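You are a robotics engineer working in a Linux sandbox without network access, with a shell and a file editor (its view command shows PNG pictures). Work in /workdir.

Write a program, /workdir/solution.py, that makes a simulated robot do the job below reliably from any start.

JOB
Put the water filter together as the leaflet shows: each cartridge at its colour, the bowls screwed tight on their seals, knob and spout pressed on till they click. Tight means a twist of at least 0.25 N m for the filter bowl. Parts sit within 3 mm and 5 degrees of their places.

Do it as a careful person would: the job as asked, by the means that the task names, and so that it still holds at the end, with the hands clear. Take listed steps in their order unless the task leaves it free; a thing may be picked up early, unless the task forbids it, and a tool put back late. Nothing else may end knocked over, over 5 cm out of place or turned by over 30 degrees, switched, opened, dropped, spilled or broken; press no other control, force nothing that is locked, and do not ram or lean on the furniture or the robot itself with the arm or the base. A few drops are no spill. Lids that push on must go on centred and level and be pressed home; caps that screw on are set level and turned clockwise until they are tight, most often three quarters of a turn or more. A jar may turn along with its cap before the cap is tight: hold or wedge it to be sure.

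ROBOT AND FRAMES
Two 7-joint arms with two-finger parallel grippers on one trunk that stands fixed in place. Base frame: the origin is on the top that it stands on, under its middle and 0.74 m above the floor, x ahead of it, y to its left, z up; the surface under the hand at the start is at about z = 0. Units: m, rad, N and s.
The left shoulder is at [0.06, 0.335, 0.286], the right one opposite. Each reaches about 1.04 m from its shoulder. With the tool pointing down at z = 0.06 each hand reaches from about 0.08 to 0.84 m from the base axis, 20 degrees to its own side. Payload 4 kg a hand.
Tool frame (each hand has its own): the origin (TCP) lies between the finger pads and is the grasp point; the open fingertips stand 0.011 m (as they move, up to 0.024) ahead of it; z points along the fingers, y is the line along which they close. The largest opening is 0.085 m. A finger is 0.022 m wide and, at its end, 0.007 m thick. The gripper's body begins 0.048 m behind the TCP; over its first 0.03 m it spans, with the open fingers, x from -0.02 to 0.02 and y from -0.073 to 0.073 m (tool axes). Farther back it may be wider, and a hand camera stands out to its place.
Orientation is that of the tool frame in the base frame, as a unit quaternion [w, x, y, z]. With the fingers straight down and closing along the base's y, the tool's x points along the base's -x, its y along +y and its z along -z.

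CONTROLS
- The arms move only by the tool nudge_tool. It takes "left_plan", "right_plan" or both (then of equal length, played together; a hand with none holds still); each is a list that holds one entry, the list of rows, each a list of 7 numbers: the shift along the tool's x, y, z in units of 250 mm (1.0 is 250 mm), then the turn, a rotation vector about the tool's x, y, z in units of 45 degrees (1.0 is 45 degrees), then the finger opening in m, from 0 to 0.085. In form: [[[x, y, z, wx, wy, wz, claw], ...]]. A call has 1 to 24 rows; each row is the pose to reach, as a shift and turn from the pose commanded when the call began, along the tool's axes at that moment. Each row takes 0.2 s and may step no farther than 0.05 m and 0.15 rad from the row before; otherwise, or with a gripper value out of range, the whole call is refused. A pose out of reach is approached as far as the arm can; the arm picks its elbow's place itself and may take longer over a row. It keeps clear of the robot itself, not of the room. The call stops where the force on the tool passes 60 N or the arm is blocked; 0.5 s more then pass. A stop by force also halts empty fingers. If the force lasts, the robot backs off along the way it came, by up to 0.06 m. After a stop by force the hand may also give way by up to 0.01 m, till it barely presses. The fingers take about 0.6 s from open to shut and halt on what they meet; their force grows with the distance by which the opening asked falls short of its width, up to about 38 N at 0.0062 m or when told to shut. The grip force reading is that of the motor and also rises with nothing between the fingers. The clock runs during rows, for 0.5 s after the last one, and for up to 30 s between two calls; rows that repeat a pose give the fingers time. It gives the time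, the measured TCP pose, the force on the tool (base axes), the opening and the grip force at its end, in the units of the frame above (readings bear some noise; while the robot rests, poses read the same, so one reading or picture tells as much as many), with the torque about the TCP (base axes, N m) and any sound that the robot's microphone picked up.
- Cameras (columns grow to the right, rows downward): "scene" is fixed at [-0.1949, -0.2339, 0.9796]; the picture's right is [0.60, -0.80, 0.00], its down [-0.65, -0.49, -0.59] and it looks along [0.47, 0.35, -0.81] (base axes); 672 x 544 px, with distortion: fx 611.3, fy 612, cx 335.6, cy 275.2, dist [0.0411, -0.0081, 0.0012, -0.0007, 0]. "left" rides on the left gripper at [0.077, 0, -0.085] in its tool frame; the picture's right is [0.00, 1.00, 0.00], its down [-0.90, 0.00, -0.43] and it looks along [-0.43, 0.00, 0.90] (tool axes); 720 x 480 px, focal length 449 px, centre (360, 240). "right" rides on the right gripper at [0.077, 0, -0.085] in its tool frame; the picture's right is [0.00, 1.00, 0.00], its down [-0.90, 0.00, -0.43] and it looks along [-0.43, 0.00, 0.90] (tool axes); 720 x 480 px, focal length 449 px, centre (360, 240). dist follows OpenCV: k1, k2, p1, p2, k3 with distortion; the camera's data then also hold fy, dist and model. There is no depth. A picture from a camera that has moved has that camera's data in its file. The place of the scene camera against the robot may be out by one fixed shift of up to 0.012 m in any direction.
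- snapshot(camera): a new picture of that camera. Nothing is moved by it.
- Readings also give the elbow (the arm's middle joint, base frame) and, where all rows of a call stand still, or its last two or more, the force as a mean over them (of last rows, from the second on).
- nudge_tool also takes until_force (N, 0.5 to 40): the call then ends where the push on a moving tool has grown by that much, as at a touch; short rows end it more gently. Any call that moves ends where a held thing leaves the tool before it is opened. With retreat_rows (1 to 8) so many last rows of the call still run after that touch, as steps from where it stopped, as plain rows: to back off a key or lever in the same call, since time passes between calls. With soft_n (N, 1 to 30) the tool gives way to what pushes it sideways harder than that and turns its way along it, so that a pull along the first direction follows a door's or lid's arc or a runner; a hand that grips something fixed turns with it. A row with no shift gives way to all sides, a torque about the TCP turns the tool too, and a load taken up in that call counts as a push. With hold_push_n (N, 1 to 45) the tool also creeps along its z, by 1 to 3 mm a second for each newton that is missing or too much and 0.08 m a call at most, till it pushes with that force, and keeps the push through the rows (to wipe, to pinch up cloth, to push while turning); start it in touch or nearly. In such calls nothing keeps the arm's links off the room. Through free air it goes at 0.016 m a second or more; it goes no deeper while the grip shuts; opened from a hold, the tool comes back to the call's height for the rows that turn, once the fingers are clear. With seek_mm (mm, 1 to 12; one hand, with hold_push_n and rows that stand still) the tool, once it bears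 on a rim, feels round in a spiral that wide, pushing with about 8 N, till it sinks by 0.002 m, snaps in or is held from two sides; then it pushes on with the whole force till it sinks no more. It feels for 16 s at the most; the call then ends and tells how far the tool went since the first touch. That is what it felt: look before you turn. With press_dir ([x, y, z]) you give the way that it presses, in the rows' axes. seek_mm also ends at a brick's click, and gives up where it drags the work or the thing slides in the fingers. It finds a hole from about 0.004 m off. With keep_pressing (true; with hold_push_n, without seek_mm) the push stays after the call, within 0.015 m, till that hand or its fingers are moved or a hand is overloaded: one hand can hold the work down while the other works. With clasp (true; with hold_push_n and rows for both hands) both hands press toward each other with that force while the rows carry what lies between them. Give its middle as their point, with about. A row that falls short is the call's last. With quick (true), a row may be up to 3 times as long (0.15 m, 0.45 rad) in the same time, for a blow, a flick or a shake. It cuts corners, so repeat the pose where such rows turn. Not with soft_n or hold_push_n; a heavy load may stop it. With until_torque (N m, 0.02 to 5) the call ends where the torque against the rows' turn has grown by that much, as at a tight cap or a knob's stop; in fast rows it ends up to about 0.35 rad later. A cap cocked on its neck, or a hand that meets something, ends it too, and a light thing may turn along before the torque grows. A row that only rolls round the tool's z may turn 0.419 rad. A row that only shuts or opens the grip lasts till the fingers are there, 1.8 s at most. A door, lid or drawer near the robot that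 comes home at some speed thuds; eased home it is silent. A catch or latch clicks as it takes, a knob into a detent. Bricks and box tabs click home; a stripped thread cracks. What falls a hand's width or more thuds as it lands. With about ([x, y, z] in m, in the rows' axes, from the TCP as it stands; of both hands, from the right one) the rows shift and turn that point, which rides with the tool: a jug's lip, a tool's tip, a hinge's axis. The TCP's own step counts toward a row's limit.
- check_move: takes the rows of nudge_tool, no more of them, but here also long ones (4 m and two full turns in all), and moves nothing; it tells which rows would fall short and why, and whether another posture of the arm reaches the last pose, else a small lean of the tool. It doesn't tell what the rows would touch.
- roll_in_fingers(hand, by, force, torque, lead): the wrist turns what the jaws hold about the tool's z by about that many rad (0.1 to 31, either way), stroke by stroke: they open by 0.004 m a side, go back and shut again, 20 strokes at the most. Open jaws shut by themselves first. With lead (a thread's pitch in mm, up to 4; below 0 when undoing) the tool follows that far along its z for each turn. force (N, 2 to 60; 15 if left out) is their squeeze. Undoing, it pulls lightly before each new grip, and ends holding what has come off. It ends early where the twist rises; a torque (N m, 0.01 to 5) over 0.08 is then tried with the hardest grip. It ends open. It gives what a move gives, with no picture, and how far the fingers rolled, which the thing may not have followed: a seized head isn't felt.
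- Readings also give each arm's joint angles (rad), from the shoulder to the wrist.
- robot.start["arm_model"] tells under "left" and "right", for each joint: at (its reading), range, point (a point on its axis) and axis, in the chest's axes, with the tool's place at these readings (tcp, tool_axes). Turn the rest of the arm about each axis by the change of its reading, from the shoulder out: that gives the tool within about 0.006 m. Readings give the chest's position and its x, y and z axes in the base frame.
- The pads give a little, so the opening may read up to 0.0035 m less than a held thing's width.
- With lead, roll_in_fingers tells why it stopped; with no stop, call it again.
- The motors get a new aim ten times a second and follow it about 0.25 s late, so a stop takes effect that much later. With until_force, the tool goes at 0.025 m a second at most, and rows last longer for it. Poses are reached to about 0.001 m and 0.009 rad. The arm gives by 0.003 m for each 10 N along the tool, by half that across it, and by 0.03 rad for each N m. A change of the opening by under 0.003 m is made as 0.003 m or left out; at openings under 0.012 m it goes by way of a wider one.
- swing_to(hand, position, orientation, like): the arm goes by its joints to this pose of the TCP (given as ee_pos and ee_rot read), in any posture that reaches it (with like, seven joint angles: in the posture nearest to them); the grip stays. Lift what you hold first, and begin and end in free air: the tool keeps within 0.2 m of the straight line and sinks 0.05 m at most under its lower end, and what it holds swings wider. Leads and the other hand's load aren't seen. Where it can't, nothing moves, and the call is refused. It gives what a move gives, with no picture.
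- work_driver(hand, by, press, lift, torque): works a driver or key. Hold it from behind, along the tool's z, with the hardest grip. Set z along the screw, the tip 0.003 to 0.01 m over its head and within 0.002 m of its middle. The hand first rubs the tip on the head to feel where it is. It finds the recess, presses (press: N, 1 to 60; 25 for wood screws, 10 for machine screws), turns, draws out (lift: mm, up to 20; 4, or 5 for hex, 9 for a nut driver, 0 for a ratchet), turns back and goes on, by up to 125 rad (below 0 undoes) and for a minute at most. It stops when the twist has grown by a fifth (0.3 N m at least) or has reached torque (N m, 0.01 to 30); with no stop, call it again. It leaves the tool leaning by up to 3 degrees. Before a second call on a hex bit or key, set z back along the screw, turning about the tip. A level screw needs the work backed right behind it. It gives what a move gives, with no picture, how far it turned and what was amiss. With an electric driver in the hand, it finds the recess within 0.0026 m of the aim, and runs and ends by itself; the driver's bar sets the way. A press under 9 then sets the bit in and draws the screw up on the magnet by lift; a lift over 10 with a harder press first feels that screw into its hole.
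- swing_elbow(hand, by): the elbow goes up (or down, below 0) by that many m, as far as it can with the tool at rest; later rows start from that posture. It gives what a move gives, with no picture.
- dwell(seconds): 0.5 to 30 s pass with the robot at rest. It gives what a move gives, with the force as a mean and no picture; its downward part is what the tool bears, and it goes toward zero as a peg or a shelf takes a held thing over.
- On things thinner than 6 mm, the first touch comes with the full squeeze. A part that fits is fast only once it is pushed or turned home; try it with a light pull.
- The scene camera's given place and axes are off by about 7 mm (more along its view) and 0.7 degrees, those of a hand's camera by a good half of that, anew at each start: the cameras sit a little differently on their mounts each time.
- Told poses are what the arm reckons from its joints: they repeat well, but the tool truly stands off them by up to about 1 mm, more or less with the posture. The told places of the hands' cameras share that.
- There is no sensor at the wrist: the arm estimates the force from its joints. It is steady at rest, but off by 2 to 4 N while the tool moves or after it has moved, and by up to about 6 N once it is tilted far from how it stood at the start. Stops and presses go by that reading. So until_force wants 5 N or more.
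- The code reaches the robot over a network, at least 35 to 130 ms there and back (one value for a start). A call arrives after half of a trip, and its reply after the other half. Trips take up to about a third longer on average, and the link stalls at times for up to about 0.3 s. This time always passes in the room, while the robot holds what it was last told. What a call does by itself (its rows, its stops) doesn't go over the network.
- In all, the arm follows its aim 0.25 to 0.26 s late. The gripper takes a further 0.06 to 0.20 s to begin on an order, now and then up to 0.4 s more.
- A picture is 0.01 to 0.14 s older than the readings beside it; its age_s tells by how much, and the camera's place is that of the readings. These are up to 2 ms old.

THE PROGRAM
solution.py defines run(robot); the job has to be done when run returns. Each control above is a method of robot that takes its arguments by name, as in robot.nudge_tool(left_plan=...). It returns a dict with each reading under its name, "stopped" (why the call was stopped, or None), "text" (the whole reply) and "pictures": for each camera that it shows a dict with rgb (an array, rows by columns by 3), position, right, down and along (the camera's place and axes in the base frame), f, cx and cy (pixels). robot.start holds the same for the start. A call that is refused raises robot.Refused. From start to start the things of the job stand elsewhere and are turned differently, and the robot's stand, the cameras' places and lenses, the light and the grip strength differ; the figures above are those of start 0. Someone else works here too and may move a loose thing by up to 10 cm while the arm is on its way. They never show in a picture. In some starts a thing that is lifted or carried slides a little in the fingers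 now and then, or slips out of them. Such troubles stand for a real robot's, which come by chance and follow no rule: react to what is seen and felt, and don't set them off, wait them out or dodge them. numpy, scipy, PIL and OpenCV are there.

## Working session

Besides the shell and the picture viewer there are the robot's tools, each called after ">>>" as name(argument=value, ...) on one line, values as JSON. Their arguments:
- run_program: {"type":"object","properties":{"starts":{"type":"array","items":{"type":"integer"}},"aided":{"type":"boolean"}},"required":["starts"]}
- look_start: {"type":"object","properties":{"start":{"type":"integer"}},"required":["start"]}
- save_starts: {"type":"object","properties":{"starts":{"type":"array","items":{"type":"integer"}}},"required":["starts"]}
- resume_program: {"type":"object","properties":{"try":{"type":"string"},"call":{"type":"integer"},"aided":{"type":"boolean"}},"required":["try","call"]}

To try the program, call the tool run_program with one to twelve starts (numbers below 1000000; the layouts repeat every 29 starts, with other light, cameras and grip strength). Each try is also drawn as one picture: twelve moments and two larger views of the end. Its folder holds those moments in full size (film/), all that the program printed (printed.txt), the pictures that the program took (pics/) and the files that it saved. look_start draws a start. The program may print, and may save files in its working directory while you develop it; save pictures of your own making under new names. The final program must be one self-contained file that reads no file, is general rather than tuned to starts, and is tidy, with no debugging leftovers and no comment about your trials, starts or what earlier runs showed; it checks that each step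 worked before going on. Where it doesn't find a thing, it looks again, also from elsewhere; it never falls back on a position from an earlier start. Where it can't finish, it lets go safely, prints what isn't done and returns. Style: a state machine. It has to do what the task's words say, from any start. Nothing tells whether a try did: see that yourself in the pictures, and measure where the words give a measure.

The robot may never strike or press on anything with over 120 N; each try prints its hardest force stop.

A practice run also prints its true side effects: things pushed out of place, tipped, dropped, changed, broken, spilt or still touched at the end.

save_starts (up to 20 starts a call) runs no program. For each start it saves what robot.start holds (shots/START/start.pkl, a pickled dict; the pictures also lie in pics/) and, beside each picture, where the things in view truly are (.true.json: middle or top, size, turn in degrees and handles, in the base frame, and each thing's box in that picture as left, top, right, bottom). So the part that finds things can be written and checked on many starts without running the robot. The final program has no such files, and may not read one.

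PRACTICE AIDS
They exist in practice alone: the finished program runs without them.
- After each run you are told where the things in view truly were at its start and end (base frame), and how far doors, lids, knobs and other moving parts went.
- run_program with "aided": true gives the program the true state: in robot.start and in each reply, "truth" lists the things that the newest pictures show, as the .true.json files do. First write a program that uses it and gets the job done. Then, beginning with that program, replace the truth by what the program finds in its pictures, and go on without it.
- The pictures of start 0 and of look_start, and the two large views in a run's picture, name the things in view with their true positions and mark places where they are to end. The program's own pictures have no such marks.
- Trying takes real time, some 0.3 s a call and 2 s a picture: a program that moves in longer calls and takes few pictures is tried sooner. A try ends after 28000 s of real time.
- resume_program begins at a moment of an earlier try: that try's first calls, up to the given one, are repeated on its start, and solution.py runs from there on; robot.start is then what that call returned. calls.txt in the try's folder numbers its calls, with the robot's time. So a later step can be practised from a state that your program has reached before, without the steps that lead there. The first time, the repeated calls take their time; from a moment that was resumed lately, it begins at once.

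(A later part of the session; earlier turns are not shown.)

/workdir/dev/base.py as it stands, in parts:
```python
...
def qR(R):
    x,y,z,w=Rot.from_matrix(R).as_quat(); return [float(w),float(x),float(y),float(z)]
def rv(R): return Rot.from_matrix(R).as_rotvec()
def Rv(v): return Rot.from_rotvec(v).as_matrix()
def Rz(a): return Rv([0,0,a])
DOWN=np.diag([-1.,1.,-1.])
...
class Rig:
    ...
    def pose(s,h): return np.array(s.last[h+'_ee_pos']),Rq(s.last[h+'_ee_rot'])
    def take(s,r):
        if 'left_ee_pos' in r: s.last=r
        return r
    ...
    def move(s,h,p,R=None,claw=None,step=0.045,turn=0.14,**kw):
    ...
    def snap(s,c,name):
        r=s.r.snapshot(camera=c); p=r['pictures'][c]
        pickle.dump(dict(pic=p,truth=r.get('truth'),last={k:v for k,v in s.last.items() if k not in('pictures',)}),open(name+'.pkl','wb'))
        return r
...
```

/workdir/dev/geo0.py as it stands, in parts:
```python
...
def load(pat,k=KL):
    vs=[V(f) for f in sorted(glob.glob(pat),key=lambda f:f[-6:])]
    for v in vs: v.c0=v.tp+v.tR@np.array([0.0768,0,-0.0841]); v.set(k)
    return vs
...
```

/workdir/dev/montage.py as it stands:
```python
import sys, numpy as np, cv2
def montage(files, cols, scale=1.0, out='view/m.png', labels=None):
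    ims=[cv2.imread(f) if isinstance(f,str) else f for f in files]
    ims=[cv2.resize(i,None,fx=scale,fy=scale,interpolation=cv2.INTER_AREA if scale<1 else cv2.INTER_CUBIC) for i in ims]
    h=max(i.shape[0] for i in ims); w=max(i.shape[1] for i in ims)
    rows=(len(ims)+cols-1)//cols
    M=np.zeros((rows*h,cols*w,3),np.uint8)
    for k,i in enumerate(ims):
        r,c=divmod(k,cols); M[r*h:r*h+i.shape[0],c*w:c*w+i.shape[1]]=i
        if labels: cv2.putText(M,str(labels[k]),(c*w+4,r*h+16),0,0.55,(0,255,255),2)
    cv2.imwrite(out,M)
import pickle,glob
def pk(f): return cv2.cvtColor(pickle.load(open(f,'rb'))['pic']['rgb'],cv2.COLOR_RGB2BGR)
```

View /workdir/view/m0.png

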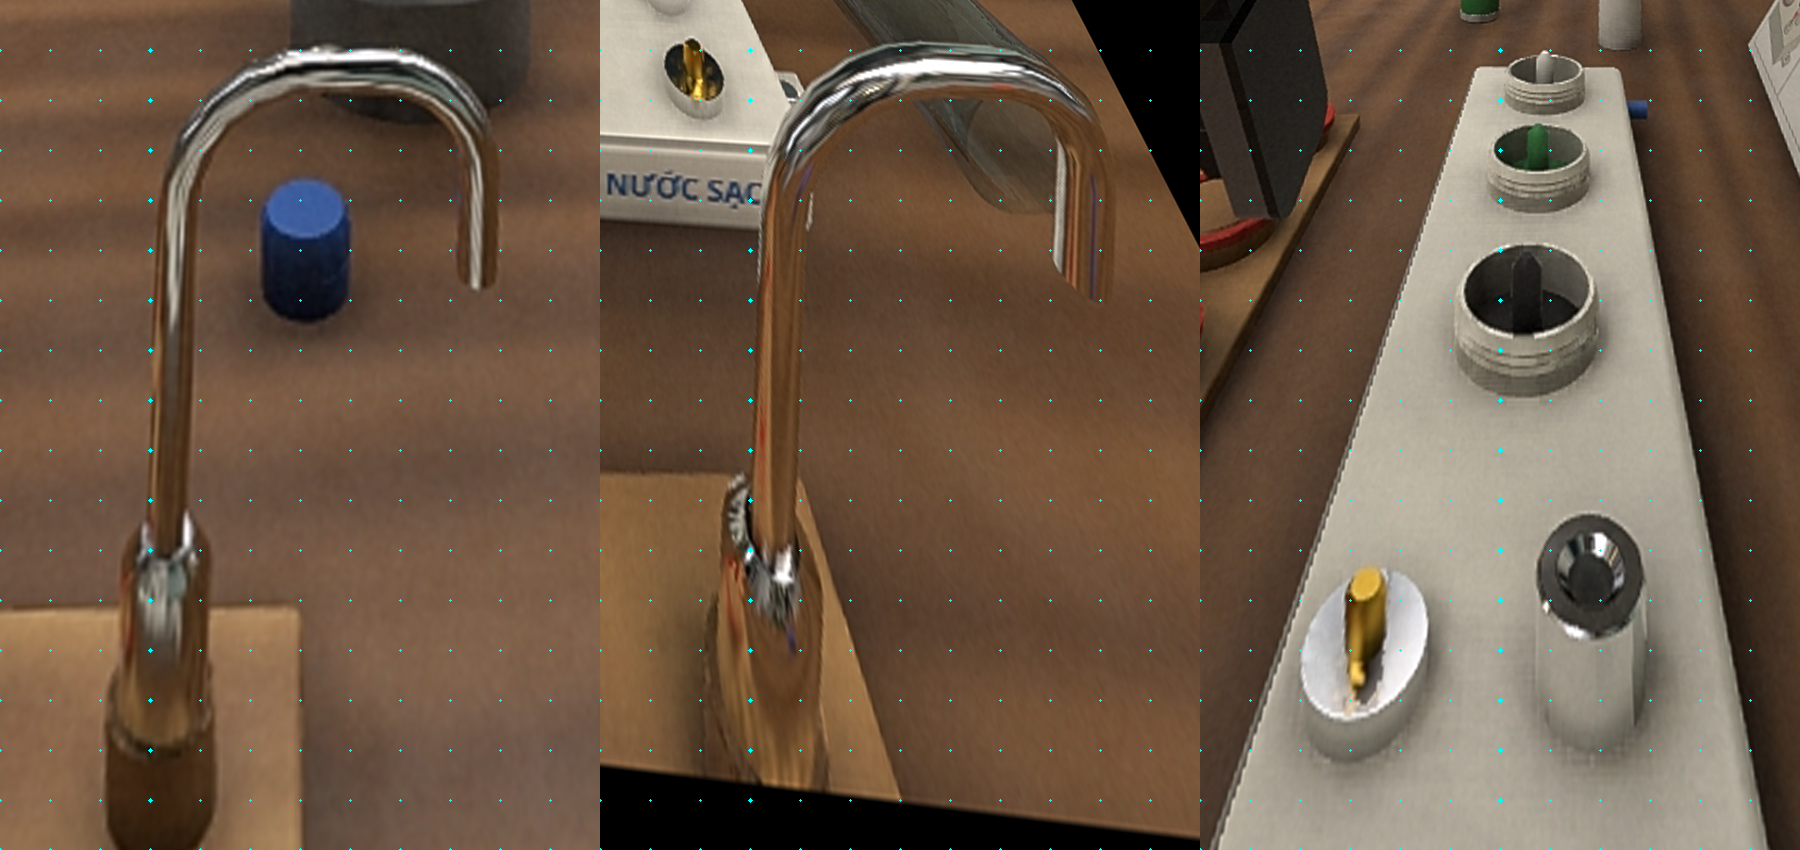

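View /workdir/view/m1.png

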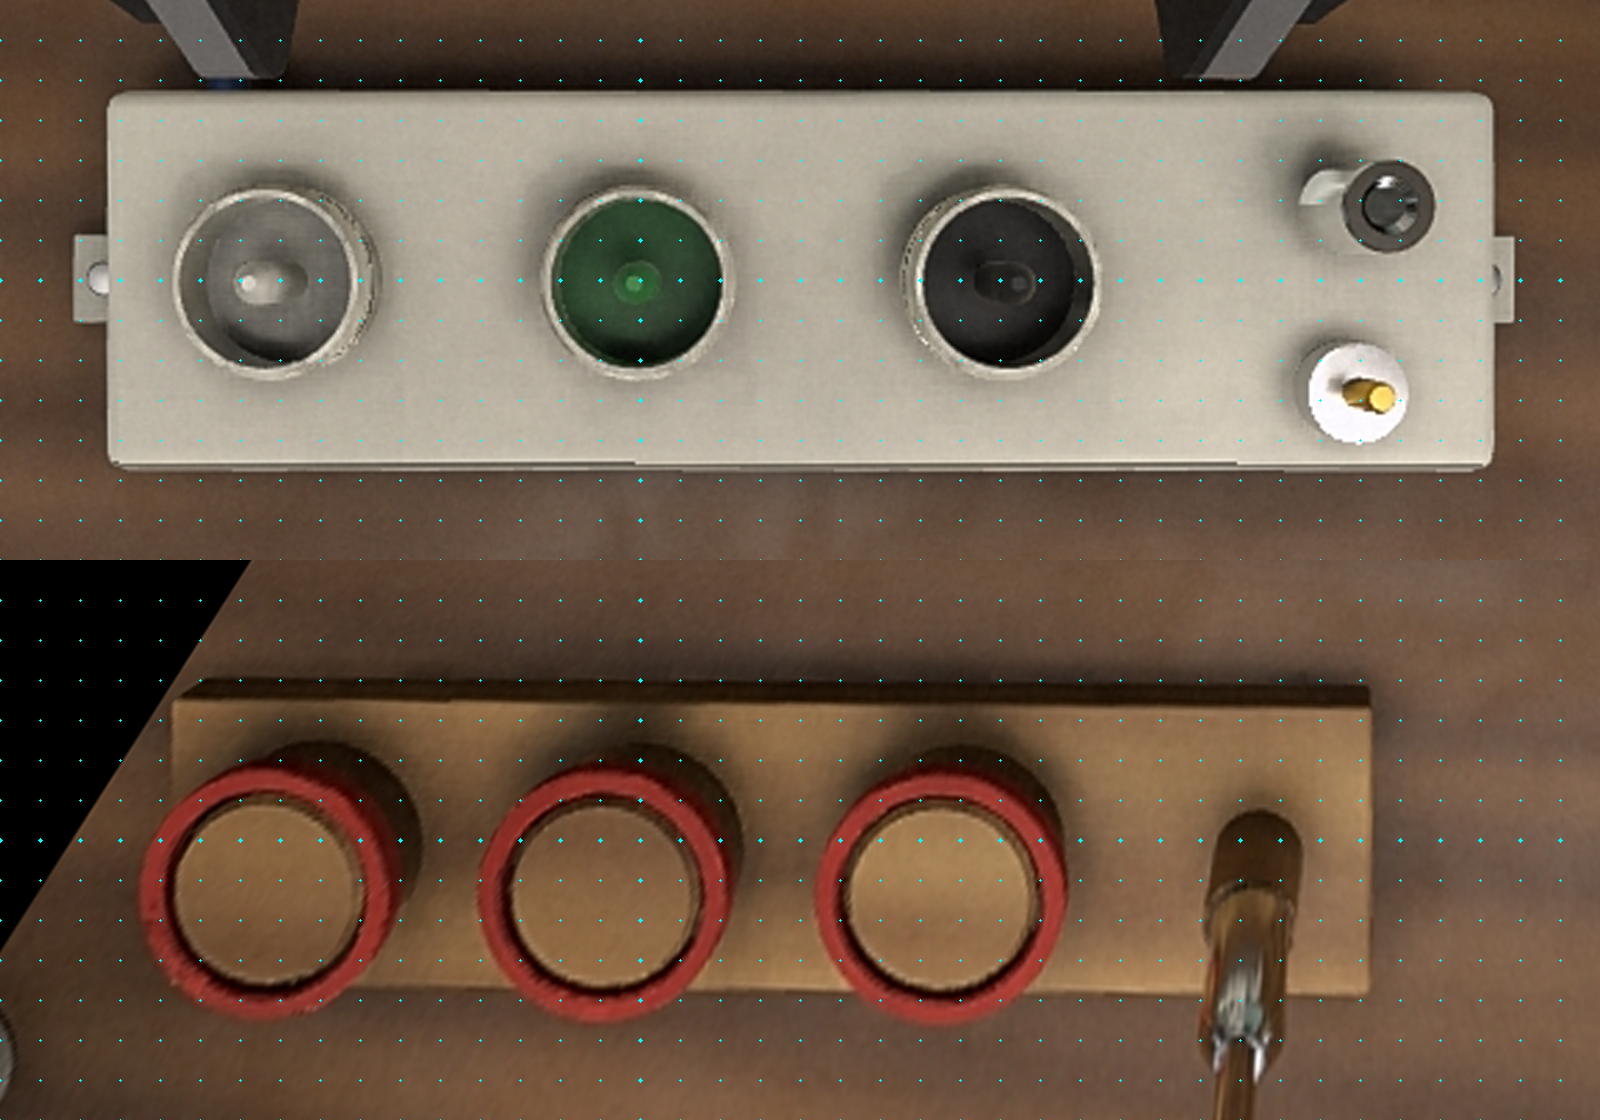

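```bash
cd /workdir; cat >> dev/base.py <<'E'
    def rep(s,h,r,tag=''):
        extra=[l for l in r['text'].split('\n') if not l.startswith(('left_','right_','chest','clock','left joints','right joints'))]
        print('%6.1f'%r['clock'],tag,r[h+'_ee_pos'],r[h+'_ee_rot'],'F',r[h+'_contact_force'],'T',r[h+'_torque'],'w',r[h+'_grip_width'],r[h+'_finger_force'],'q7',r[h+'_joint angles'][6],'STOP' if r['stopped'] else '',extra)
        return r
    def grip(s,h,w,n=1):
        s.claw[h]=w
        return s.take(s.r.nudge_tool(**{h+'_plan':[[[0,0,0,0,0,0,w]]*n]}))
    def fine(s,h,p,R,**kw):
        r=s.move(h,p,R,**kw)
        for _ in range(2):
            q,Q=s.pose(h)
            if r['stopped'] or (np.linalg.norm(q-p)<0.0004 and np.linalg.norm(rv(Q.T@R))<0.004): break
            r=s.move(h,p,R)
        return r
    def truth(s,name):
        r=s.r.snapshot(camera='scene')
        print('   truth',[(t['name'],t['centre'],t['size'],t['yaw'],t['tilt']) for t in r.get('truth',[]) if name in t['name']])
E
cat dev/base.py > solution.py; cat >> solution.py <<'E'
def run(robot):
    g=Rig(robot); D=np.radians; h='left'; A=np.array
    g.move('right',[0.30,-0.35,0.40])
    R=Rz(D(-90))@DOWN
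    g.rep(h,g.take(robot.swing_to(hand=h,position=[0.3,0.3,0.3],orientation=qR(R),like=[0.2,0,0,1.9,0,1.2,-1.5])),'swing'); print(g.last['left_joint angles'])
    g.move(h,[0.31,0.42,0.06],R)
    for w in (0.085,0.058,0.034,0.0):
        g.rep(h,g.grip(h,w),'grip')
        g.fine(h,A([0.31,0.42,0.032]),R); g.snap(h,'fing%02d_l00'%(w*1000))
        g.rep(h,g.move(h,[0.31,0.42,0.005],R,step=0.002,until_force=6),'touch')
        g.rep(h,g.move(h,g.pose(h)[0]+[0,0,0.001],R),'up1')
        g.rep(h,g.move(h,g.pose(h)[0]+[0,0,0.001],R),'up1')
        g.move(h,[0.31,0.42,0.04],R)
    g.move(h,[0.31,0.42,0.12],R,claw=0.075)
    for k,(s,n,w) in enumerate([([0.2435,0.3192],[0.395,0.3276],0.056),([0.2472,0.2391],[0.3949,0.2396],0.054),([0.2512,0.1592],[0.3948,0.1515],0.0575)]):
        g.fine(h,A(s+[0.10]),R,claw=0.072); g.snap(h,'sealA%d_l00'%k)
        g.rep(h,g.fine(h,A(s+[0.037]),R),'down')
        g.rep(h,g.grip(h,0.062),'grip')
        g.rep(h,g.grip(h,w),'grip'); g.snap(h,'sealB%d_l00'%k)
        g.rep(h,g.move(h,A(s+[0.10]),R,step=0.02),'lift'); g.snap(h,'sealC%d_l00'%k); g.truth('seal')
        g.rep(h,g.fine(h,A(n+[0.08]),R,step=0.03),'over'); g.snap(h,'sealD%d_l00'%k); g.truth('seal')
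        g.rep(h,g.move(h,A(n+[0.056]),R,step=0.003,until_force=6),'set'); g.snap(h,'sealE%d_l00'%k); g.truth('seal')
        g.rep(h,g.grip(h,0.07),'open')
        g.move(h,A(n+[0.12]),R); g.snap(h,'sealF%d_l00'%k); g.truth('seal')
    g.move(h,[0.39,0.3,0.25],R)
    for k,(s,n) in enumerate([([0.452,0.5065],[0.395,0.3276]),([0.3256,0.5724],[0.3949,0.2396]),([0.177,0.4197],[0.3948,0.1515])]):
        g.fine(h,A(s+[0.25]),R,claw=0.06)
        g.fine(h,A(s+[0.15]),R); g.snap(h,'cartA%d_l00'%k)
        g.rep(h,g.fine(h,A(s+[0.095]),R),'down')
        g.rep(h,g.grip(h,[0.0,0.031,0.029][k]),'grip')
        g.rep(h,g.move(h,A(s+[0.26]),R),'lift'); g.snap(h,'cartC%d_l00'%k)
        g.move(h,A(n+[0.26]),R)
        g.rep(h,g.fine(h,A(n+[0.16]),R),'over'); g.snap(h,'cartD%d_l00'%k); g.truth('cart')
        g.rep(h,g.move(h,A(n+[0.115]),R,step=0.003,until_force=8),'set'); g.truth('cart')
        g.rep(h,g.move(h,A(n+[0.115]),R,step=0.002,until_force=15),'set'); g.truth('cart')
        g.rep(h,g.grip(h,0.06),'open')
        g.move(h,A(n+[0.26]),R); g.snap(h,'cartF%d_l00'%k); g.truth('cart')
E
```

```text
(no output)
```

>>> run_program(starts=[0], aided=true)

```text
start 0: the program ran to its end; ended at 166 s after 195 calls; force stops 0; side effects: none; picture: runs/005_start0/film.png
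truly, at the start (base frame, m): rubber seal middle [0.244, 0.319, 0.023], turned -87.0 degrees; white cartridge middle [0.452, 0.507, 0.052], turned -85.0 degrees; rubber seal middle [0.248, 0.24, 0.023], turned -87.0 degrees; green cartridge middle [0.326, 0.573, 0.052], turned 80.0 degrees; rubber seal middle [0.252, 0.16, 0.023], turned -87.0 degrees; black cartridge middle [0.177, 0.42, 0.052], turned -42.0 degrees; filter bowl middle [0.193, -0.097, 0.028], turned -83.0 degrees; filter bowl middle [0.413, -0.061, 0.028], turned 94.0 degrees; filter bowl middle [0.447, -0.258, 0.028], turned 146.0 degrees; spout middle [0.257, 0.055, 0.086], turned 3.0 degrees; tap knob middle [0.12, 0.05, 0.013], turned 103.0 degrees; leaflet middle [0.627, 0.27, 0.133], turned -97.0 degrees; parts board middle [0.249, 0.208, 0.016], turned -87.0 degrees
truly, at the end (base frame, m): rubber seal middle [0.244, 0.319, 0.023], turned -87.0 degrees; white cartridge middle [0.383, 0.468, 0.017], turned -65.0 degrees; rubber seal middle [0.248, 0.24, 0.023], turned -87.0 degrees; green cartridge middle [0.395, 0.24, 0.086], turned 90.0 degrees; rubber seal middle [0.395, 0.151, 0.037], turned -88.0 degrees; black cartridge middle [0.177, 0.42, 0.052], turned -42.0 degrees; filter bowl middle [0.193, -0.097, 0.028], turned -83.0 degrees; filter bowl middle [0.413, -0.061, 0.028], turned 94.0 degrees; filter bowl middle [0.447, -0.258, 0.028], turned 146.0 degrees; spout middle [0.257, 0.055, 0.086], turned 3.0 degrees; tap knob middle [0.12, 0.05, 0.013], turned 103.0 degrees; parts board middle [0.249, 0.208, 0.016], turned -87.0 degrees; leaflet middle [0.627, 0.27, 0.133], turned -97.0 degrees
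, 0.707, 0.003] F [0.1, 1.5, 13.6] T [-0.12, 0.17, 0.15] w 0.0339 18.1 q7 -2.178  []
   truth [('white cartridge', [0.383, 0.468, 0.017], [0.036, 0.034, 0.104], -65.0, 90), ('green cartridge', [0.396, 0.24, 0.086], [0.036, 0.034, 0.104], 90.0, 0), ('black cartridge', [0.177, 0.42, 0.052], [0.036, 0.034, 0.104], -42.0, 0)]
 139.3 open [0.3954, 0.2397, 0.1212] [0.0, 0.708, 0.707, 0.003] F [0.8, 0.4, -0.3] T [0.0, 0.13, 0.09] w 0.0598 0.1 q7 -2.178  []
   truth [('white cartridge', [0.383, 0.468, 0.017], [0.036, 0.034, 0.104], -65.0, 90), ('green cartridge', [0.395, 0.24, 0.086], [0.036, 0.034, 0.104], 90.0, 0), ('black cartridge', [0.177, 0.42, 0.052], [0.036, 0.034, 0.104], -42.0, 0)]
 151.0 down [0.1784, 0.4199, 0.1608] [0.001, 0.706, 0.708, -0.005] F [-1.5, -0.8, 1.6] T [0.08, -0.21, -0.03] w 0.0598 0.1 q7 -0.639  ['left hand out of reach, approached as far as the arm can: row 1 (row 1: joint 4 at its end (1 is at the shoulder); short by 0.032 m and 0.0 rad)']
 152.1 grip [0.1783, 0.4199, 0.1608] [0.001, 0.706, 0.708, -0.005] F [-1.5, -0.7, 1.7] T [0.07, -0.22, -0.01] w 0.0287 0.0 q7 -0.639  []
 153.4 lift [0.1768, 0.42, 0.2594] [0.001, 0.706, 0.708, 0.001] F [-0.2, 0.6, -0.9] T [-0.2, -0.04, -0.05] w 0.0287 0.0 q7 -0.48  []
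 159.1 over [0.3945, 0.1515, 0.1597] [0.0, 0.706, 0.708, -0.001] F [0.2, 1.3, -1.5] T [-0.25, -0.01, 0.0] w 0.0287 0.1 q7 -1.087  []
   truth [('green cartridge', [0.395, 0.24, 0.086], [0.036, 0.034, 0.104], 90.0, 0), ('black cartridge', [0.177, 0.42, 0.052], [0.036, 0.034, 0.104], -42.0, 0)]
 162.8 set [0.3945, 0.1514, 0.1151] [0.001, 0.708, 0.706, 0.002] F [0.7, -0.2, 0.5] T [-0.04, 0.11, 0.08] w 0.0287 0.0 q7 -1.021  []
   truth [('green cartridge', [0.395, 0.24, 0.086], [0.036, 0.034, 0.104], 90.0, 0), ('black cartridge', [0.177, 0.42, 0.052], [0.036, 0.034, 0.104], -42.0, 0)]
 163.6 set [0.3944, 0.1514, 0.1154] [0.001, 0.708, 0.706, 0.002] F [0.7, 0.0, 0.4] T [-0.06, 0.11, 0.09] w 0.0287 0.0 q7 -1.021  []
   truth [('green cartridge', [0.395, 0.24, 0.086], [0.036, 0.034, 0.104], 90.0, 0), ('black cartridge', [0.177, 0.42, 0.052], [0.036, 0.034, 0.104], -42.0, 0)]
 164.8 open [0.3954, 0.1519, 0.1153] [0.001, 0.708, 0.706, 0.002] F [0.7, -0.2, 0.0] T [-0.04, 0.12, 0.07] w 0.0598 0.0 q7 -1.019  []
   truth [('white cartridge', [0.383, 0.468, 0.017], [0.036, 0.034, 0.104], -65.0, 90), ('green cartridge', [0.395, 0.24, 0.086], [0.036, 0.034, 0.104], 90.0, 0), ('black cartridge', [0.177, 0.42, 0.052], [0.036, 0.034, 0.104], -42.0, 0)]
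```

```bash
cd /workdir; sed -e 's/\[0.059, 0.058, 0.005\], //g; s/\[0.036, 0.034, 0.104\], //g; s/rubber seal/s/g; s/ cartridge//g' runs/005_start0/printed.txt | cut -c1-260 | head -86; python3 -c "
import sys; sys.path.insert(0,'dev')
from montage import *
d='runs/005_start0/'
fs=[d+x+'_l00.pkl' for x in 'sealA0 sealB0 sealB1 sealB2 sealC2 sealD2 sealE2 sealF2 cartA0 cartC0 cartC1 cartD1'.split()]; montage([pk(f) for f in fs],4,0.62,'view/m0.png',[f[-14:-8] for f in fs])
"
```

```text
   6.1 swing [0.2998, 0.2997, 0.2996] [0.0, 0.708, 0.706, -0.001] F [-1.8, 2.2, 0.5] T [-0.27, -0.22, 0.02] w 0.0851 0.0 q7 -1.698  []
[0.19, -0.14, 0.061, 2.012, 0.007, 1.271, -1.698]
   8.6 grip [0.3097, 0.4205, 0.0602] [-0.001, 0.706, 0.708, 0.002] F [0.2, 2.4, -0.6] T [-0.33, 0.06, -0.04] w 0.0851 0.0 q7 -1.042  []
  14.3 touch [0.3106, 0.4206, 0.0108] [-0.001, 0.706, 0.708, 0.001] F [-1.3, 2.9, 1.0] T [-0.4, -0.27, 0.1] w 0.0851 0.8 q7 -0.997 STOP ["stopped in row 14 (left hand): the force on the tool changed by as much as was asked; the commanded pose now lies on the r
  15.1 up1 [0.3106, 0.4202, 0.0117] [-0.001, 0.706, 0.708, 0.0] F [-1.6, 2.7, -0.6] T [-0.43, -0.26, 0.1] w 0.0851 0.0 q7 -0.998  []
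  15.8 up1 [0.3105, 0.4205, 0.013] [-0.001, 0.709, 0.705, 0.0] F [-1.2, 2.7, -1.0] T [-0.4, -0.18, 0.08] w 0.0851 0.1 q7 -0.993  []
  17.7 grip [0.3101, 0.4196, 0.0401] [0.003, 0.706, 0.708, -0.001] F [-1.7, 0.5, -2.2] T [0.0, -0.2, -0.06] w 0.0584 0.0 q7 -0.998  []
  20.8 touch [0.3102, 0.4201, 0.0194] [-0.001, 0.706, 0.708, 0.001] F [-1.8, 1.2, 1.0] T [-0.06, -0.21, 0.04] w 0.0584 0.3 q7 -0.993 STOP ["stopped in row 8 (left hand): the force on the tool changed by as much as was asked; the commanded pose now lies on the 
  21.5 up1 [0.31, 0.4202, 0.0204] [-0.001, 0.709, 0.705, 0.001] F [-1.8, 0.5, -0.2] T [0.03, -0.21, -0.02] w 0.0584 0.1 q7 -0.99  []
  22.3 up1 [0.3098, 0.4201, 0.0208] [-0.001, 0.706, 0.708, 0.0] F [-2.2, 0.7, -0.5] T [-0.02, -0.26, -0.03] w 0.0584 0.0 q7 -0.993  []
  24.0 grip [0.3102, 0.4204, 0.0406] [0.003, 0.708, 0.706, -0.004] F [-0.7, 3.0, -0.5] T [-0.42, -0.08, -0.07] w 0.0343 0.0 q7 -0.984  []
  28.2 touch [0.3101, 0.4198, 0.0233] [-0.001, 0.708, 0.706, 0.0] F [-2.0, 0.5, 0.4] T [-0.02, -0.31, 0.05] w 0.0343 0.0 q7 -0.984 STOP ["stopped in row 7 (left hand): the force on the tool changed by as much as was asked; the commanded pose now lies on the ro
  29.0 up1 [0.3101, 0.42, 0.0243] [-0.001, 0.705, 0.709, 0.001] F [-1.7, 0.5, -0.3] T [-0.08, -0.28, 0.05] w 0.0343 0.0 q7 -0.99  []
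  29.7 up1 [0.3102, 0.4203, 0.0254] [0.004, 0.708, 0.706, 0.0] F [-1.4, 0.6, -1.2] T [-0.07, -0.26, 0.07] w 0.0343 0.1 q7 -0.976  []
  31.6 grip [0.3105, 0.4197, 0.0401] [0.0, 0.708, 0.706, 0.001] F [-1.0, 1.6, -0.7] T [-0.23, -0.16, -0.03] w 0.0 27.4 q7 -0.995  []
  35.8 touch [0.3101, 0.42, 0.0238] [0.0, 0.708, 0.706, 0.0] F [0.7, 0.6, -0.2] T [-0.03, 0.07, -0.04] w 0.0 27.8 q7 -0.979 STOP ["stopped in row 7 (left hand): the force on the tool changed by as much as was asked; the commanded pose now lies on the row's lin
  36.6 up1 [0.3103, 0.4198, 0.0251] [0.0, 0.705, 0.709, 0.0] F [1.2, 0.3, -1.0] T [0.01, 0.12, -0.1] w 0.0 27.3 q7 -0.984  []
  37.3 up1 [0.3102, 0.42, 0.0262] [0.0, 0.708, 0.706, 0.0] F [1.7, 0.8, -0.7] T [-0.06, 0.21, -0.1] w 0.0 27.4 q7 -0.979  []
  47.1 down [0.2569, 0.3374, 0.1006] [-0.002, 0.707, 0.707, -0.002] F [-2.3, 1.5, 0.8] T [-0.16, -0.25, -0.04] w 0.0728 0.0 q7 -2.709  ['left hand out of reach, approached as far as the arm can: row 1 (row 1: joint 4 at its end (1 is at the shoulder); short by
  48.1 grip [0.2569, 0.3374, 0.1006] [-0.002, 0.707, 0.707, -0.002] F [-2.2, 1.5, 0.8] T [-0.17, -0.24, -0.04] w 0.0616 0.0 q7 -2.709  []
  49.2 grip [0.257, 0.3375, 0.1006] [-0.002, 0.707, 0.707, -0.002] F [-2.4, 1.6, 0.8] T [-0.18, -0.26, -0.04] w 0.0567 0.0 q7 -2.709  []
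  50.0 lift [0.2558, 0.3336, 0.101] [-0.002, 0.707, 0.707, -0.006] F [-2.3, 2.3, -0.5] T [-0.28, -0.24, -0.02] w 0.0567 0.1 q7 -2.812  ['left hand out of reach, approached as far as the arm can: row 1 (row 1: joint 4 at its end (1 is at the shoulder); short by
   truth [('s', [0.244, 0.319, 0.023], -87.0, 0), ('s', [0.248, 0.24, 0.023], -87.0, 0), ('s', [0.252, 0.16, 0.023], -87.0, 0)]
  53.1 over [0.3949, 0.3282, 0.0803] [0.002, 0.707, 0.707, 0.0] F [0.9, 1.2, 1.2] T [-0.16, 0.05, -0.04] w 0.0567 0.0 q7 -2.651  []
   truth [('s', [0.244, 0.319, 0.023], -87.0, 0), ('s', [0.248, 0.24, 0.023], -87.0, 0), ('s', [0.252, 0.16, 0.023], -87.0, 0)]
  55.5 set [0.3938, 0.3266, 0.0551] [-0.002, 0.707, 0.707, -0.001] F [0.7, 0.1, 1.4] T [-0.01, 0.11, -0.06] w 0.0567 0.0 q7 -2.717  []
   truth [('s', [0.244, 0.319, 0.023], -87.0, 0), ('s', [0.248, 0.24, 0.023], -87.0, 0), ('s', [0.252, 0.16, 0.023], -87.0, 0)]
  56.6 open [0.3943, 0.3269, 0.0552] [-0.002, 0.707, 0.707, -0.001] F [-0.3, 0.2, 0.9] T [-0.07, -0.03, -0.08] w 0.0707 0.0 q7 -2.714  []
   truth [('s', [0.244, 0.319, 0.023], -87.0, 0), ('s', [0.248, 0.24, 0.023], -87.0, 0), ('s', [0.252, 0.16, 0.023], -87.0, 0)]
  63.1 down [0.2504, 0.2369, 0.0731] [-0.007, 0.706, 0.708, -0.003] F [-2.2, 1.0, -0.1] T [-0.04, -0.14, 0.06] w 0.0707 0.1 q7 -3.06  ['left hand out of reach, approached as far as the arm can: row 1 (row 1: joint 4, 7 at its end (1 is at the shoulder); short 
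  64.1 grip [0.2496, 0.2377, 0.0733] [-0.006, 0.706, 0.708, -0.003] F [-2.5, 1.0, -0.3] T [-0.04, -0.2, 0.06] w 0.0616 0.0 q7 -3.06  []
  65.0 grip [0.2496, 0.2377, 0.0732] [-0.006, 0.706, 0.708, -0.003] F [-2.4, 0.9, -0.3] T [-0.02, -0.19, 0.05] w 0.0536 0.0 q7 -3.06  []
  66.0 lift [0.2474, 0.2386, 0.0999] [-0.001, 0.71, 0.704, 0.001] F [-1.3, 0.8, -2.2] T [-0.06, -0.16, -0.06] w 0.0536 0.0 q7 -2.791  []
   truth [('s', [0.244, 0.319, 0.023], -87.0, 0), ('s', [0.248, 0.24, 0.023], -87.0, 0), ('s', [0.252, 0.16, 0.023], -87.0, 0)]
  69.3 over [0.3949, 0.2395, 0.0798] [0.003, 0.709, 0.705, 0.002] F [0.6, 2.2, -0.5] T [-0.22, 0.11, -0.06] w 0.0536 0.0 q7 -2.576  []
   truth [('s', [0.244, 0.319, 0.023], -87.0, 0), ('s', [0.248, 0.24, 0.023], -87.0, 0), ('s', [0.252, 0.16, 0.023], -87.0, 0)]
  71.5 set [0.3939, 0.24, 0.0563] [0.002, 0.706, 0.708, 0.001] F [0.5, 2.3, -0.5] T [-0.21, 0.03, -0.01] w 0.0536 0.0 q7 -2.635  []
   truth [('s', [0.244, 0.319, 0.023], -87.0, 0), ('s', [0.248, 0.24, 0.023], -87.0, 0), ('s', [0.252, 0.16, 0.023], -87.0, 0)]
  72.5 open [0.3939, 0.24, 0.0563] [0.002, 0.706, 0.708, 0.001] F [0.5, 2.2, -0.6] T [-0.2, 0.03, -0.01] w 0.0707 0.0 q7 -2.635  []
   truth [('s', [0.244, 0.319, 0.023], -87.0, 0), ('s', [0.248, 0.24, 0.023], -87.0, 0), ('s', [0.252, 0.16, 0.023], -87.0, 0)]
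  79.0 down [0.2509, 0.1594, 0.0373] [-0.001, 0.705, 0.709, 0.001] F [-1.0, 2.0, -1.5] T [-0.29, -0.2, 0.07] w 0.0707 0.0 q7 -3.005  []
  80.4 grip [0.2513, 0.1591, 0.0368] [-0.001, 0.705, 0.709, 0.001] F [-1.0, 2.7, -0.4] T [-0.4, -0.2, 0.05] w 0.0626 0.1 q7 -3.005  []
  81.3 grip [0.2514, 0.1591, 0.0368] [-0.001, 0.705, 0.709, 0.001] F [-1.1, 2.7, -0.5] T [-0.42, -0.21, 0.04] w 0.0581 0.2 q7 -3.005  []
  82.7 lift [0.2513, 0.1597, 0.1007] [0.003, 0.707, 0.708, -0.001] F [-1.6, 2.6, -1.9] T [-0.39, -0.23, -0.08] w 0.0581 0.7 q7 -2.663  []
   truth [('s', [0.244, 0.319, 0.023], -87.0, 0), ('s', [0.248, 0.24, 0.023], -87.0, 0), ('s', [0.251, 0.16, 0.082], -87.0, 2)]
  86.1 over [0.3949, 0.1521, 0.0801] [0.001, 0.705, 0.709, 0.002] F [-1.2, 1.5, 0.3] T [-0.18, -0.17, -0.01] w 0.0581 1.2 q7 -2.466  []
   truth [('s', [0.244, 0.319, 0.023], -87.0, 0), ('s', [0.248, 0.24, 0.023], -87.0, 0), ('s', [0.395, 0.153, 0.061], -87.0, 2)]
  88.5 set [0.3948, 0.1508, 0.0562] [0.0, 0.708, 0.706, 0.001] F [-1.9, 1.6, -1.1] T [-0.12, -0.26, 0.02] w 0.0581 0.6 q7 -2.489  []
   truth [('s', [0.244, 0.319, 0.023], -87.0, 0), ('s', [0.248, 0.24, 0.023], -87.0, 0), ('s', [0.395, 0.151, 0.037], -88.0, 2)]
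  89.6 open [0.3948, 0.1507, 0.0561] [0.0, 0.708, 0.706, 0.001] F [-1.9, 1.3, -1.4] T [-0.1, -0.27, 0.02] w 0.07 0.0 q7 -2.489  []
   truth [('s', [0.244, 0.319, 0.023], -87.0, 0), ('s', [0.248, 0.24, 0.023], -87.0, 0), ('s', [0.395, 0.151, 0.037], -88.0, 0)]
 101.9 down [0.4516, 0.5071, 0.0941] [-0.001, 0.706, 0.708, -0.002] F [-1.8, 1.4, 0.2] T [-0.23, -0.38, -0.02] w 0.0598 0.1 q7 -1.401  []
 103.5 grip [0.4519, 0.507, 0.0945] [-0.001, 0.706, 0.708, -0.002] F [-2.1, 2.4, 0.1] T [-0.39, -0.43, -0.04] w 0.0347 38.4 q7 -1.401  []
 104.8 lift [0.4517, 0.5059, 0.2391] [0.001, 0.707, 0.708, 0.003] F [-0.5, 2.2, -2.4] T [-0.35, -0.07, 0.0] w 0.0 30.1 q7 -1.307 STOP ['stopped in row 4 (left hand): the held thing left the tool; the commanded pose is now the measured one']
 109.1 over [0.3951, 0.328, 0.1599] [0.002, 0.71, 0.705, 0.002] F [-1.1, 0.9, -0.8] T [-0.08, -0.11, 0.05] w 0.0 30.6 q7 -1.789  []
   truth [('white', [0.383, 0.468, 0.017], -65.0, 90), ('green', [0.326, 0.573, 0.052], 80.0, 0), ('black', [0.177, 0.42, 0.052], -42.0, 0)]
 112.8 set [0.3951, 0.3274, 0.1149] [0.0, 0.707, 0.708, -0.004] F [-2.0, 2.3, -0.2] T [-0.35, -0.31, 0.06] w 0.0 30.4 q7 -1.857  []
   truth [('white', [0.383, 0.468, 0.017], -65.0, 90), ('green', [0.326, 0.573, 0.052], 80.0, 0), ('black', [0.177, 0.42, 0.052], -42.0, 0)]
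 113.6 set [0.3949, 0.3272, 0.115] [0.001, 0.706, 0.708, 0.001] F [-2.3, 2.6, -0.3] T [-0.39, -0.36, 0.03] w 0.0 30.5 q7 -1.868  []
   truth [('white', [0.383, 0.468, 0.017], -65.0, 90), ('green', [0.326, 0.573, 0.052], 80.0, 0), ('black', [0.177, 0.42, 0.052], -42.0, 0)]
 115.0 open [0.3943, 0.3278, 0.1154] [0.001, 0.706, 0.708, 0.001] F [-1.1, 1.6, -0.8] T [-0.27, -0.21, 0.0] w 0.0595 0.1 q7 -1.864  []
   truth [('white', [0.383, 0.468, 0.017], -65.0, 90), ('green', [0.326, 0.573, 0.052], 80.0, 0), ('black', [0.177, 0.42, 0.052], -42.0, 0)]
 125.1 down [0.3263, 0.5723, 0.0948] [-0.001, 0.707, 0.707, 0.0] F [-2.4, 1.4, -0.9] T [-0.19, -0.48, 0.07] w 0.0595 0.1 q7 -0.99  []
 126.2 grip [0.3253, 0.5715, 0.0948] [0.0, 0.707, 0.707, 0.001] F [-2.2, 1.1, -0.5] T [-0.09, -0.46, 0.1] w 0.0357 21.9 q7 -0.99  []
 127.7 lift [0.3259, 0.5724, 0.2606] [-0.001, 0.707, 0.707, 0.0] F [-0.5, 1.7, -1.7] T [-0.22, -0.1, 0.0] w 0.0357 22.4 q7 -0.878  []
 132.7 over [0.3951, 0.2388, 0.1597] [-0.001, 0.707, 0.707, 0.0] F [-2.4, 3.7, -1.6] T [-0.63, -0.35, -0.03] w 0.0357 21.9 q7 -2.119  []
   truth [('white', [0.383, 0.468, 0.017], -65.0, 90), ('green', [0.395, 0.239, 0.117], 80.0, 0), ('black', [0.177, 0.42, 0.052], -42.0, 0)]
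 135.9 set [0.3953, 0.2391, 0.1287] [0.002, 0.707, 0.707, -0.001] F [0.7, 2.3, 1.2] T [-0.32, 0.22, 0.04] w 0.0357 22.5 q7 -2.155 STOP ["stopped in row 13 (left hand): the force on the tool changed by as much as was asked; the commanded pose now lies on the ro
   truth [('white', [0.383, 0.468, 0.017], -65.0, 90), ('green', [0.395, 0.24, 0.086], 80.0, 0), ('black', [0.177, 0.42, 0.052], -42.0, 0)]
 137.9 set [0.3957, 0.2395, 0.1213] [0.001, 0.708, 0.707, 0.003] F [0.1, 1.5, 13.6] T [-0.12, 0.17, 0.15] w 0.0339 18.1 q7 -2.178  []
   truth [('white', [0.383, 0.468, 0.017], -65.0, 90), ('green', [0.396, 0.24, 0.086], 90.0, 0), ('black', [0.177, 0.42, 0.052], -42.0, 0)]
 139.3 open [0.3954, 0.2397, 0.1212] [0.0, 0.708, 0.707, 0.003] F [0.8, 0.4, -0.3] T [0.0, 0.13, 0.09] w 0.0598 0.1 q7 -2.178  []
   truth [('white', [0.383, 0.468, 0.017], -65.0, 90), ('green', [0.395, 0.24, 0.086], 90.0, 0), ('black', [0.177, 0.42, 0.052], -42.0, 0)]
 151.0 down [0.1784, 0.4199, 0.1608] [0.001, 0.706, 0.708, -0.005] F [-1.5, -0.8, 1.6] T [0.08, -0.21, -0.03] w 0.0598 0.1 q7 -0.639  ['left hand out of reach, approached as far as the arm can: row 1 (row 1: joint 4 at its end (1 is at the shoulder); short by 
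 152.1 grip [0.1783, 0.4199, 0.1608] [0.001, 0.706, 0.708, -0.005] F [-1.5, -0.7, 1.7] T [0.07, -0.22, -0.01] w 0.0287 0.0 q7 -0.639  []
 153.4 lift [0.1768, 0.42, 0.2594] [0.001, 0.706, 0.708, 0.001] F [-0.2, 0.6, -0.9] T [-0.2, -0.04, -0.05] w 0.0287 0.0 q7 -0.48  []
 159.1 over [0.3945, 0.1515, 0.1597] [0.0, 0.706, 0.708, -0.001] F [0.2, 1.3, -1.5] T [-0.25, -0.01, 0.0] w 0.0287 0.1 q7 -1.087  []
   truth [('green', [0.395, 0.24, 0.086], 90.0, 0), ('black', [0.177, 0.42, 0.052], -42.0, 0)]
 162.8 set [0.3945, 0.1514, 0.1151] [0.001, 0.708, 0.706, 0.002] F [0.7, -0.2, 0.5] T [-0.04, 0.11, 0.08] w 0.0287 0.0 q7 -1.021  []
   truth [('green', [0.395, 0.24, 0.086], 90.0, 0), ('black', [0.177, 0.42, 0.052], -42.0, 0)]
 163.6 set [0.3944, 0.1514, 0.1154] [0.001, 0.708, 0.706, 0.002] F [0.7, 0.0, 0.4] T [-0.06, 0.11, 0.09] w 0.0287 0.0 q7 -1.021  []
   truth [('green', [0.395, 0.24, 0.086], 90.0, 0), ('black', [0.177, 0.42, 0.052], -42.0, 0)]
 164.8 open [0.3954, 0.1519, 0.1153] [0.001, 0.708, 0.706, 0.002] F [0.7, -0.2, 0.0] T [-0.04, 0.12, 0.07] w 0.0598 0.0 q7 -1.019  []
   truth [('white', [0.383, 0.468, 0.017], -65.0, 90), ('green', [0.395, 0.24, 0.086], 90.0, 0), ('black', [0.177, 0.42, 0.052], -42.0, 0)]
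```

View /workdir/view/m0.png

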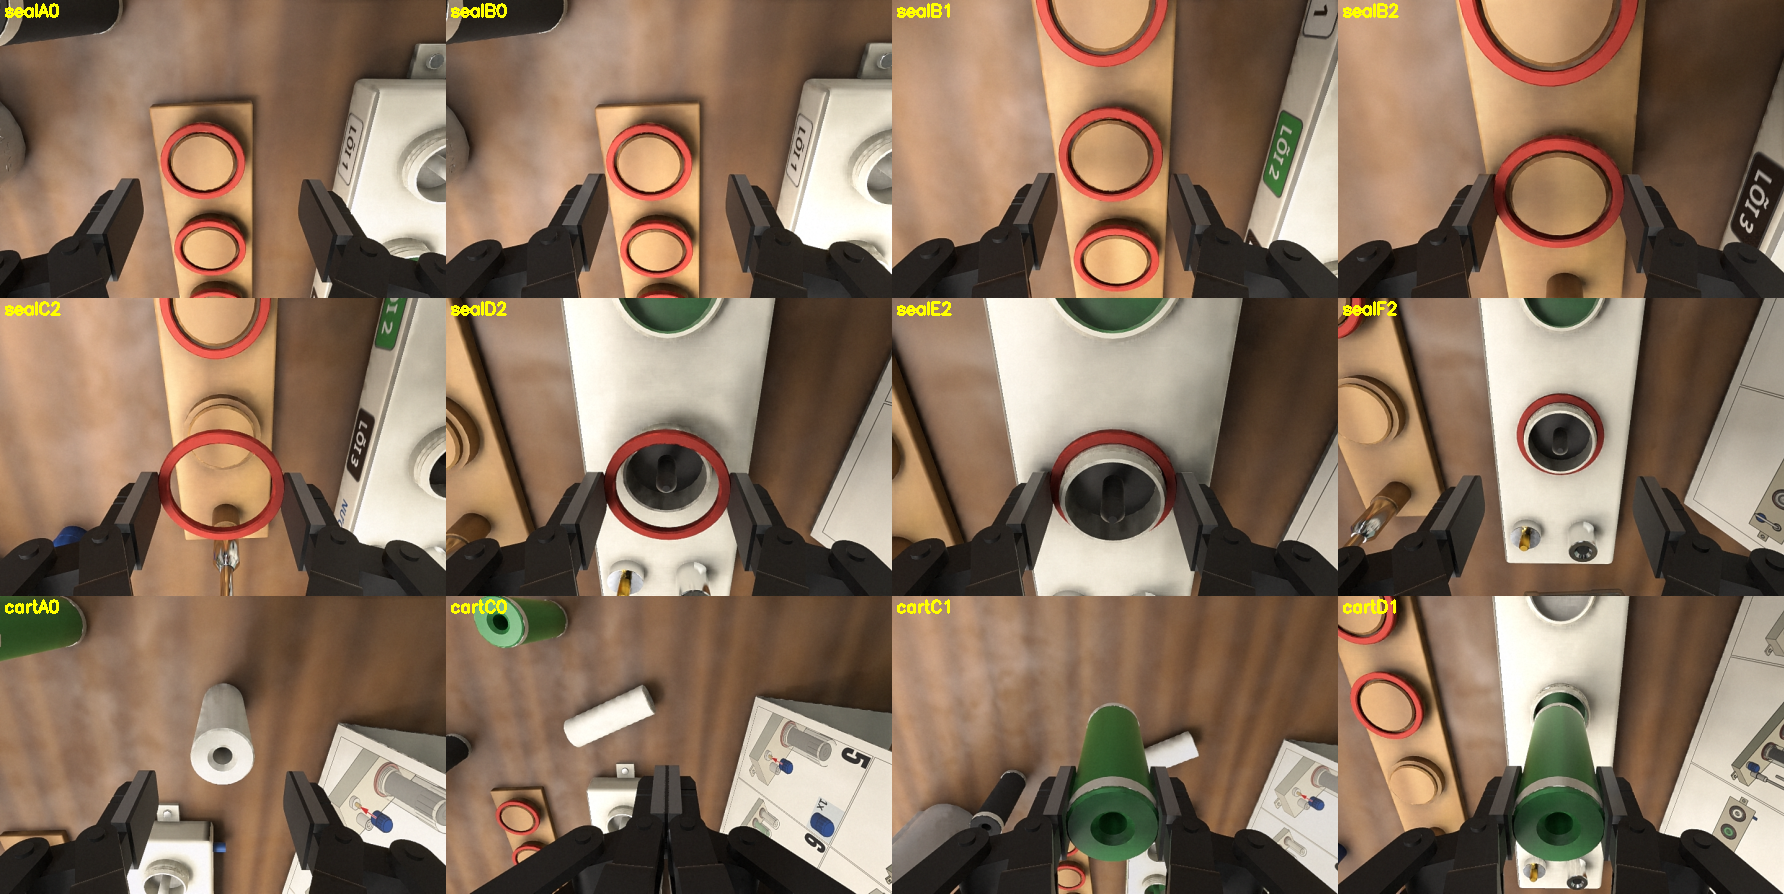

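```bash
cd /workdir/dev; cat > t4.py <<'E'
from base import *
d=pickle.load(open('/workdir/shots/0/start.pkl','rb'))
m=d['arm_model']['left']; ch=np.array(d['chest position'])
P=np.array(m['point'])+ch; A=np.array(m['axis']); A/=np.linalg.norm(A,axis=1)[:,None]; q0=np.array(m['at']); lo,hi=np.array(m['range']).T
def fk(q):
    R=np.eye(3);t=np.zeros(3);pts=[];ax=[]
    for j in range(7):
        p=R@P[j]+t;pts.append(p);ax.append(R@A[j]);R=R@Rv(A[j]*(q[j]-q0[j]));t=p-R@P[j]
    return R@(np.array(m['tcp'])+ch)+t,R@np.array(m['tool_axes']).T,np.array(pts),np.array(ax)
J=pickle.load(open('/workdir/runs/004_start0/J.pkl','rb'))
for a,b in zip(J[:30],J[1:31]):
    q=np.array(a['left_joint angles']); qb=np.array(b['left_joint angles'])
    p0,R0,_,_=fk(q); p1,R1,_,_=fk(qb); w=rv(R0.T@R1)
    for s in np.linspace(0,1,21)[1:]:
        for _ in range(2):
            p,R,pts,ax=fk(q); e=np.r_[p0+(p1-p0)*s-p,rv(R0@Rv(w*s)@R.T)]
            Jm=np.r_[np.cross(ax,p-pts).T,ax.T]; q=q+np.linalg.pinv(Jm)@e
    print((p1-b['left_ee_pos']).round(4),(q-qb).round(2),'q7 %.2f'%qb[6])
E
python3 t4.py; grep -m2 -o "stopped in row 7.*" ../runs/005_start0/printed.txt | head -1; grep -m1 -o "stopped in row 13.*" ../runs/005_start0/printed.txt
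```

```text
[-0.0001 -0.0002 -0.    ] [-0.  0. -0. -0.  0. -0. -0.] q7 -3.05
[-0.0007 -0.0006 -0.    ] [-0.99 -0.22 -1.29 -0.02  0.33 -0.08 -0.45] q7 -2.92
[-0.0003  0.0002 -0.0003] [ 0.  0.  0.  0. -0.  0.  0.] q7 -2.52
[-0.0002 -0.0002  0.0001] [-0.03 -0.03 -0.06 -0.    0.04 -0.03 -0.04] q7 -2.88
[-0.0006 -0.0003 -0.    ] [ 0.    0.    0.01  0.   -0.    0.    0.  ] q7 -2.82
[-0.0002 -0.0002 -0.0003] [ 0.13 -0.06  0.03 -0.    0.08 -0.07 -0.13] q7 -2.54
[-0.     -0.0005  0.0004] [-0.  0.  0. -0. -0.  0.  0.] q7 -2.95
[-0.0003 -0.0001  0.0001] [ 0.02 -0.02 -0.01  0.    0.02 -0.02 -0.03] q7 -3.06
[-0.0004 -0.0003  0.0003] [-0.01 -0.01 -0.03 -0.    0.01 -0.   -0.01] q7 -1.53
[ 0.0003 -0.0003  0.0004] [-0. -0. -0. -0.  0. -0. -0.] q7 -1.31
[-0.0008  0.0003  0.0001] [ 0.    0.    0.01  0.   -0.01  0.    0.01] q7 -1.28
[-0.0001  0.0002  0.0003] [-0. -0. -0. -0.  0. -0. -0.] q7 -1.41
[-0.0003 -0.0005  0.0003] [ 0.01  0.    0.02  0.   -0.    0.    0.01] q7 -0.27
[ 0.0001 -0.      0.0004] [-0.01 -0.   -0.02 -0.    0.   -0.   -0.01] q7 -0.39
[-0.0003 -0.0002  0.0003] [ 0.02  0.    0.03  0.   -0.01  0.    0.01] q7 -0.30
[-0.0003 -0.0003  0.0001] [-0.01 -0.   -0.01 -0.    0.   -0.   -0.  ] q7 1.29
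[-0.      0.0001 -0.0001] [-0. -0. -0. -0.  0. -0. -0.] q7 1.41
[-0.0006 -0.0001 -0.0006] [-0. -0. -0. -0.  0. -0. -0.] q7 0.93
[-0.0003 -0.0005  0.    ] [ 0.01  0.    0.01  0.   -0.01  0.    0.  ] q7 1.10
[ 0.0002 -0.0001  0.0003] [ 0. -0.  0.  0.  0.  0. -0.] q7 -0.73
[-0.0006  0.      0.0002] [ 0.09  0.01  0.11  0.   -0.05  0.01  0.06] q7 -0.13
[-0.0002  0.0002 -0.0002] [ 0.04  0.01  0.06  0.   -0.03  0.01  0.03] q7 0.23
[-0.0002  0.      0.0006] [ 0.    0.    0.01  0.   -0.    0.    0.  ] q7 -0.29
[0.     0.0006 0.0002] [ 0.01  0.    0.01  0.   -0.    0.    0.  ] q7 -0.50
[-0.0005 -0.     -0.0004] [-0.03  0.   -0.02 -0.   -0.   -0.    0.  ] q7 -2.44
[-0.0003 -0.0003  0.0005] [ 0.03 -0.    0.03  0.    0.   -0.   -0.  ] q7 -2.37
[ 0.     -0.0002  0.0003] [-0.02 -0.   -0.03 -0.    0.01  0.   -0.01] q7 -2.00
[-0.0002 -0.0001  0.0004] [ 0.15  0.06  0.24  0.01 -0.11  0.05  0.12] q7 -0.33
[-0.0004 -0.0007 -0.0006] [ 0.01  0.    0.01  0.   -0.    0.    0.  ] q7 -0.62
[-0.0002 -0.0002 -0.0001] [ 0.01  0.    0.02  0.   -0.01  0.    0.01] q7 -0.84
stopped in row 7 (left hand): the force on the tool changed by as much as was asked; the commanded pose now lies on the row's line, as far along as the tool got"]
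stopped in row 13 (left hand): the force on the tool changed by as much as was asked; the commanded pose now lies on the row's line, as far along as the tool got"]
```

```bash
cd /workdir; python3 -c "
import sys; sys.path.insert(0,'dev')
from montage import *
montage([f'shots/{i}/pics/000_{c}.png' for i in (16,20) for c in ('scene','left','right')],3,0.85,'view/m0.png')
"
```

```text
(no output)
```

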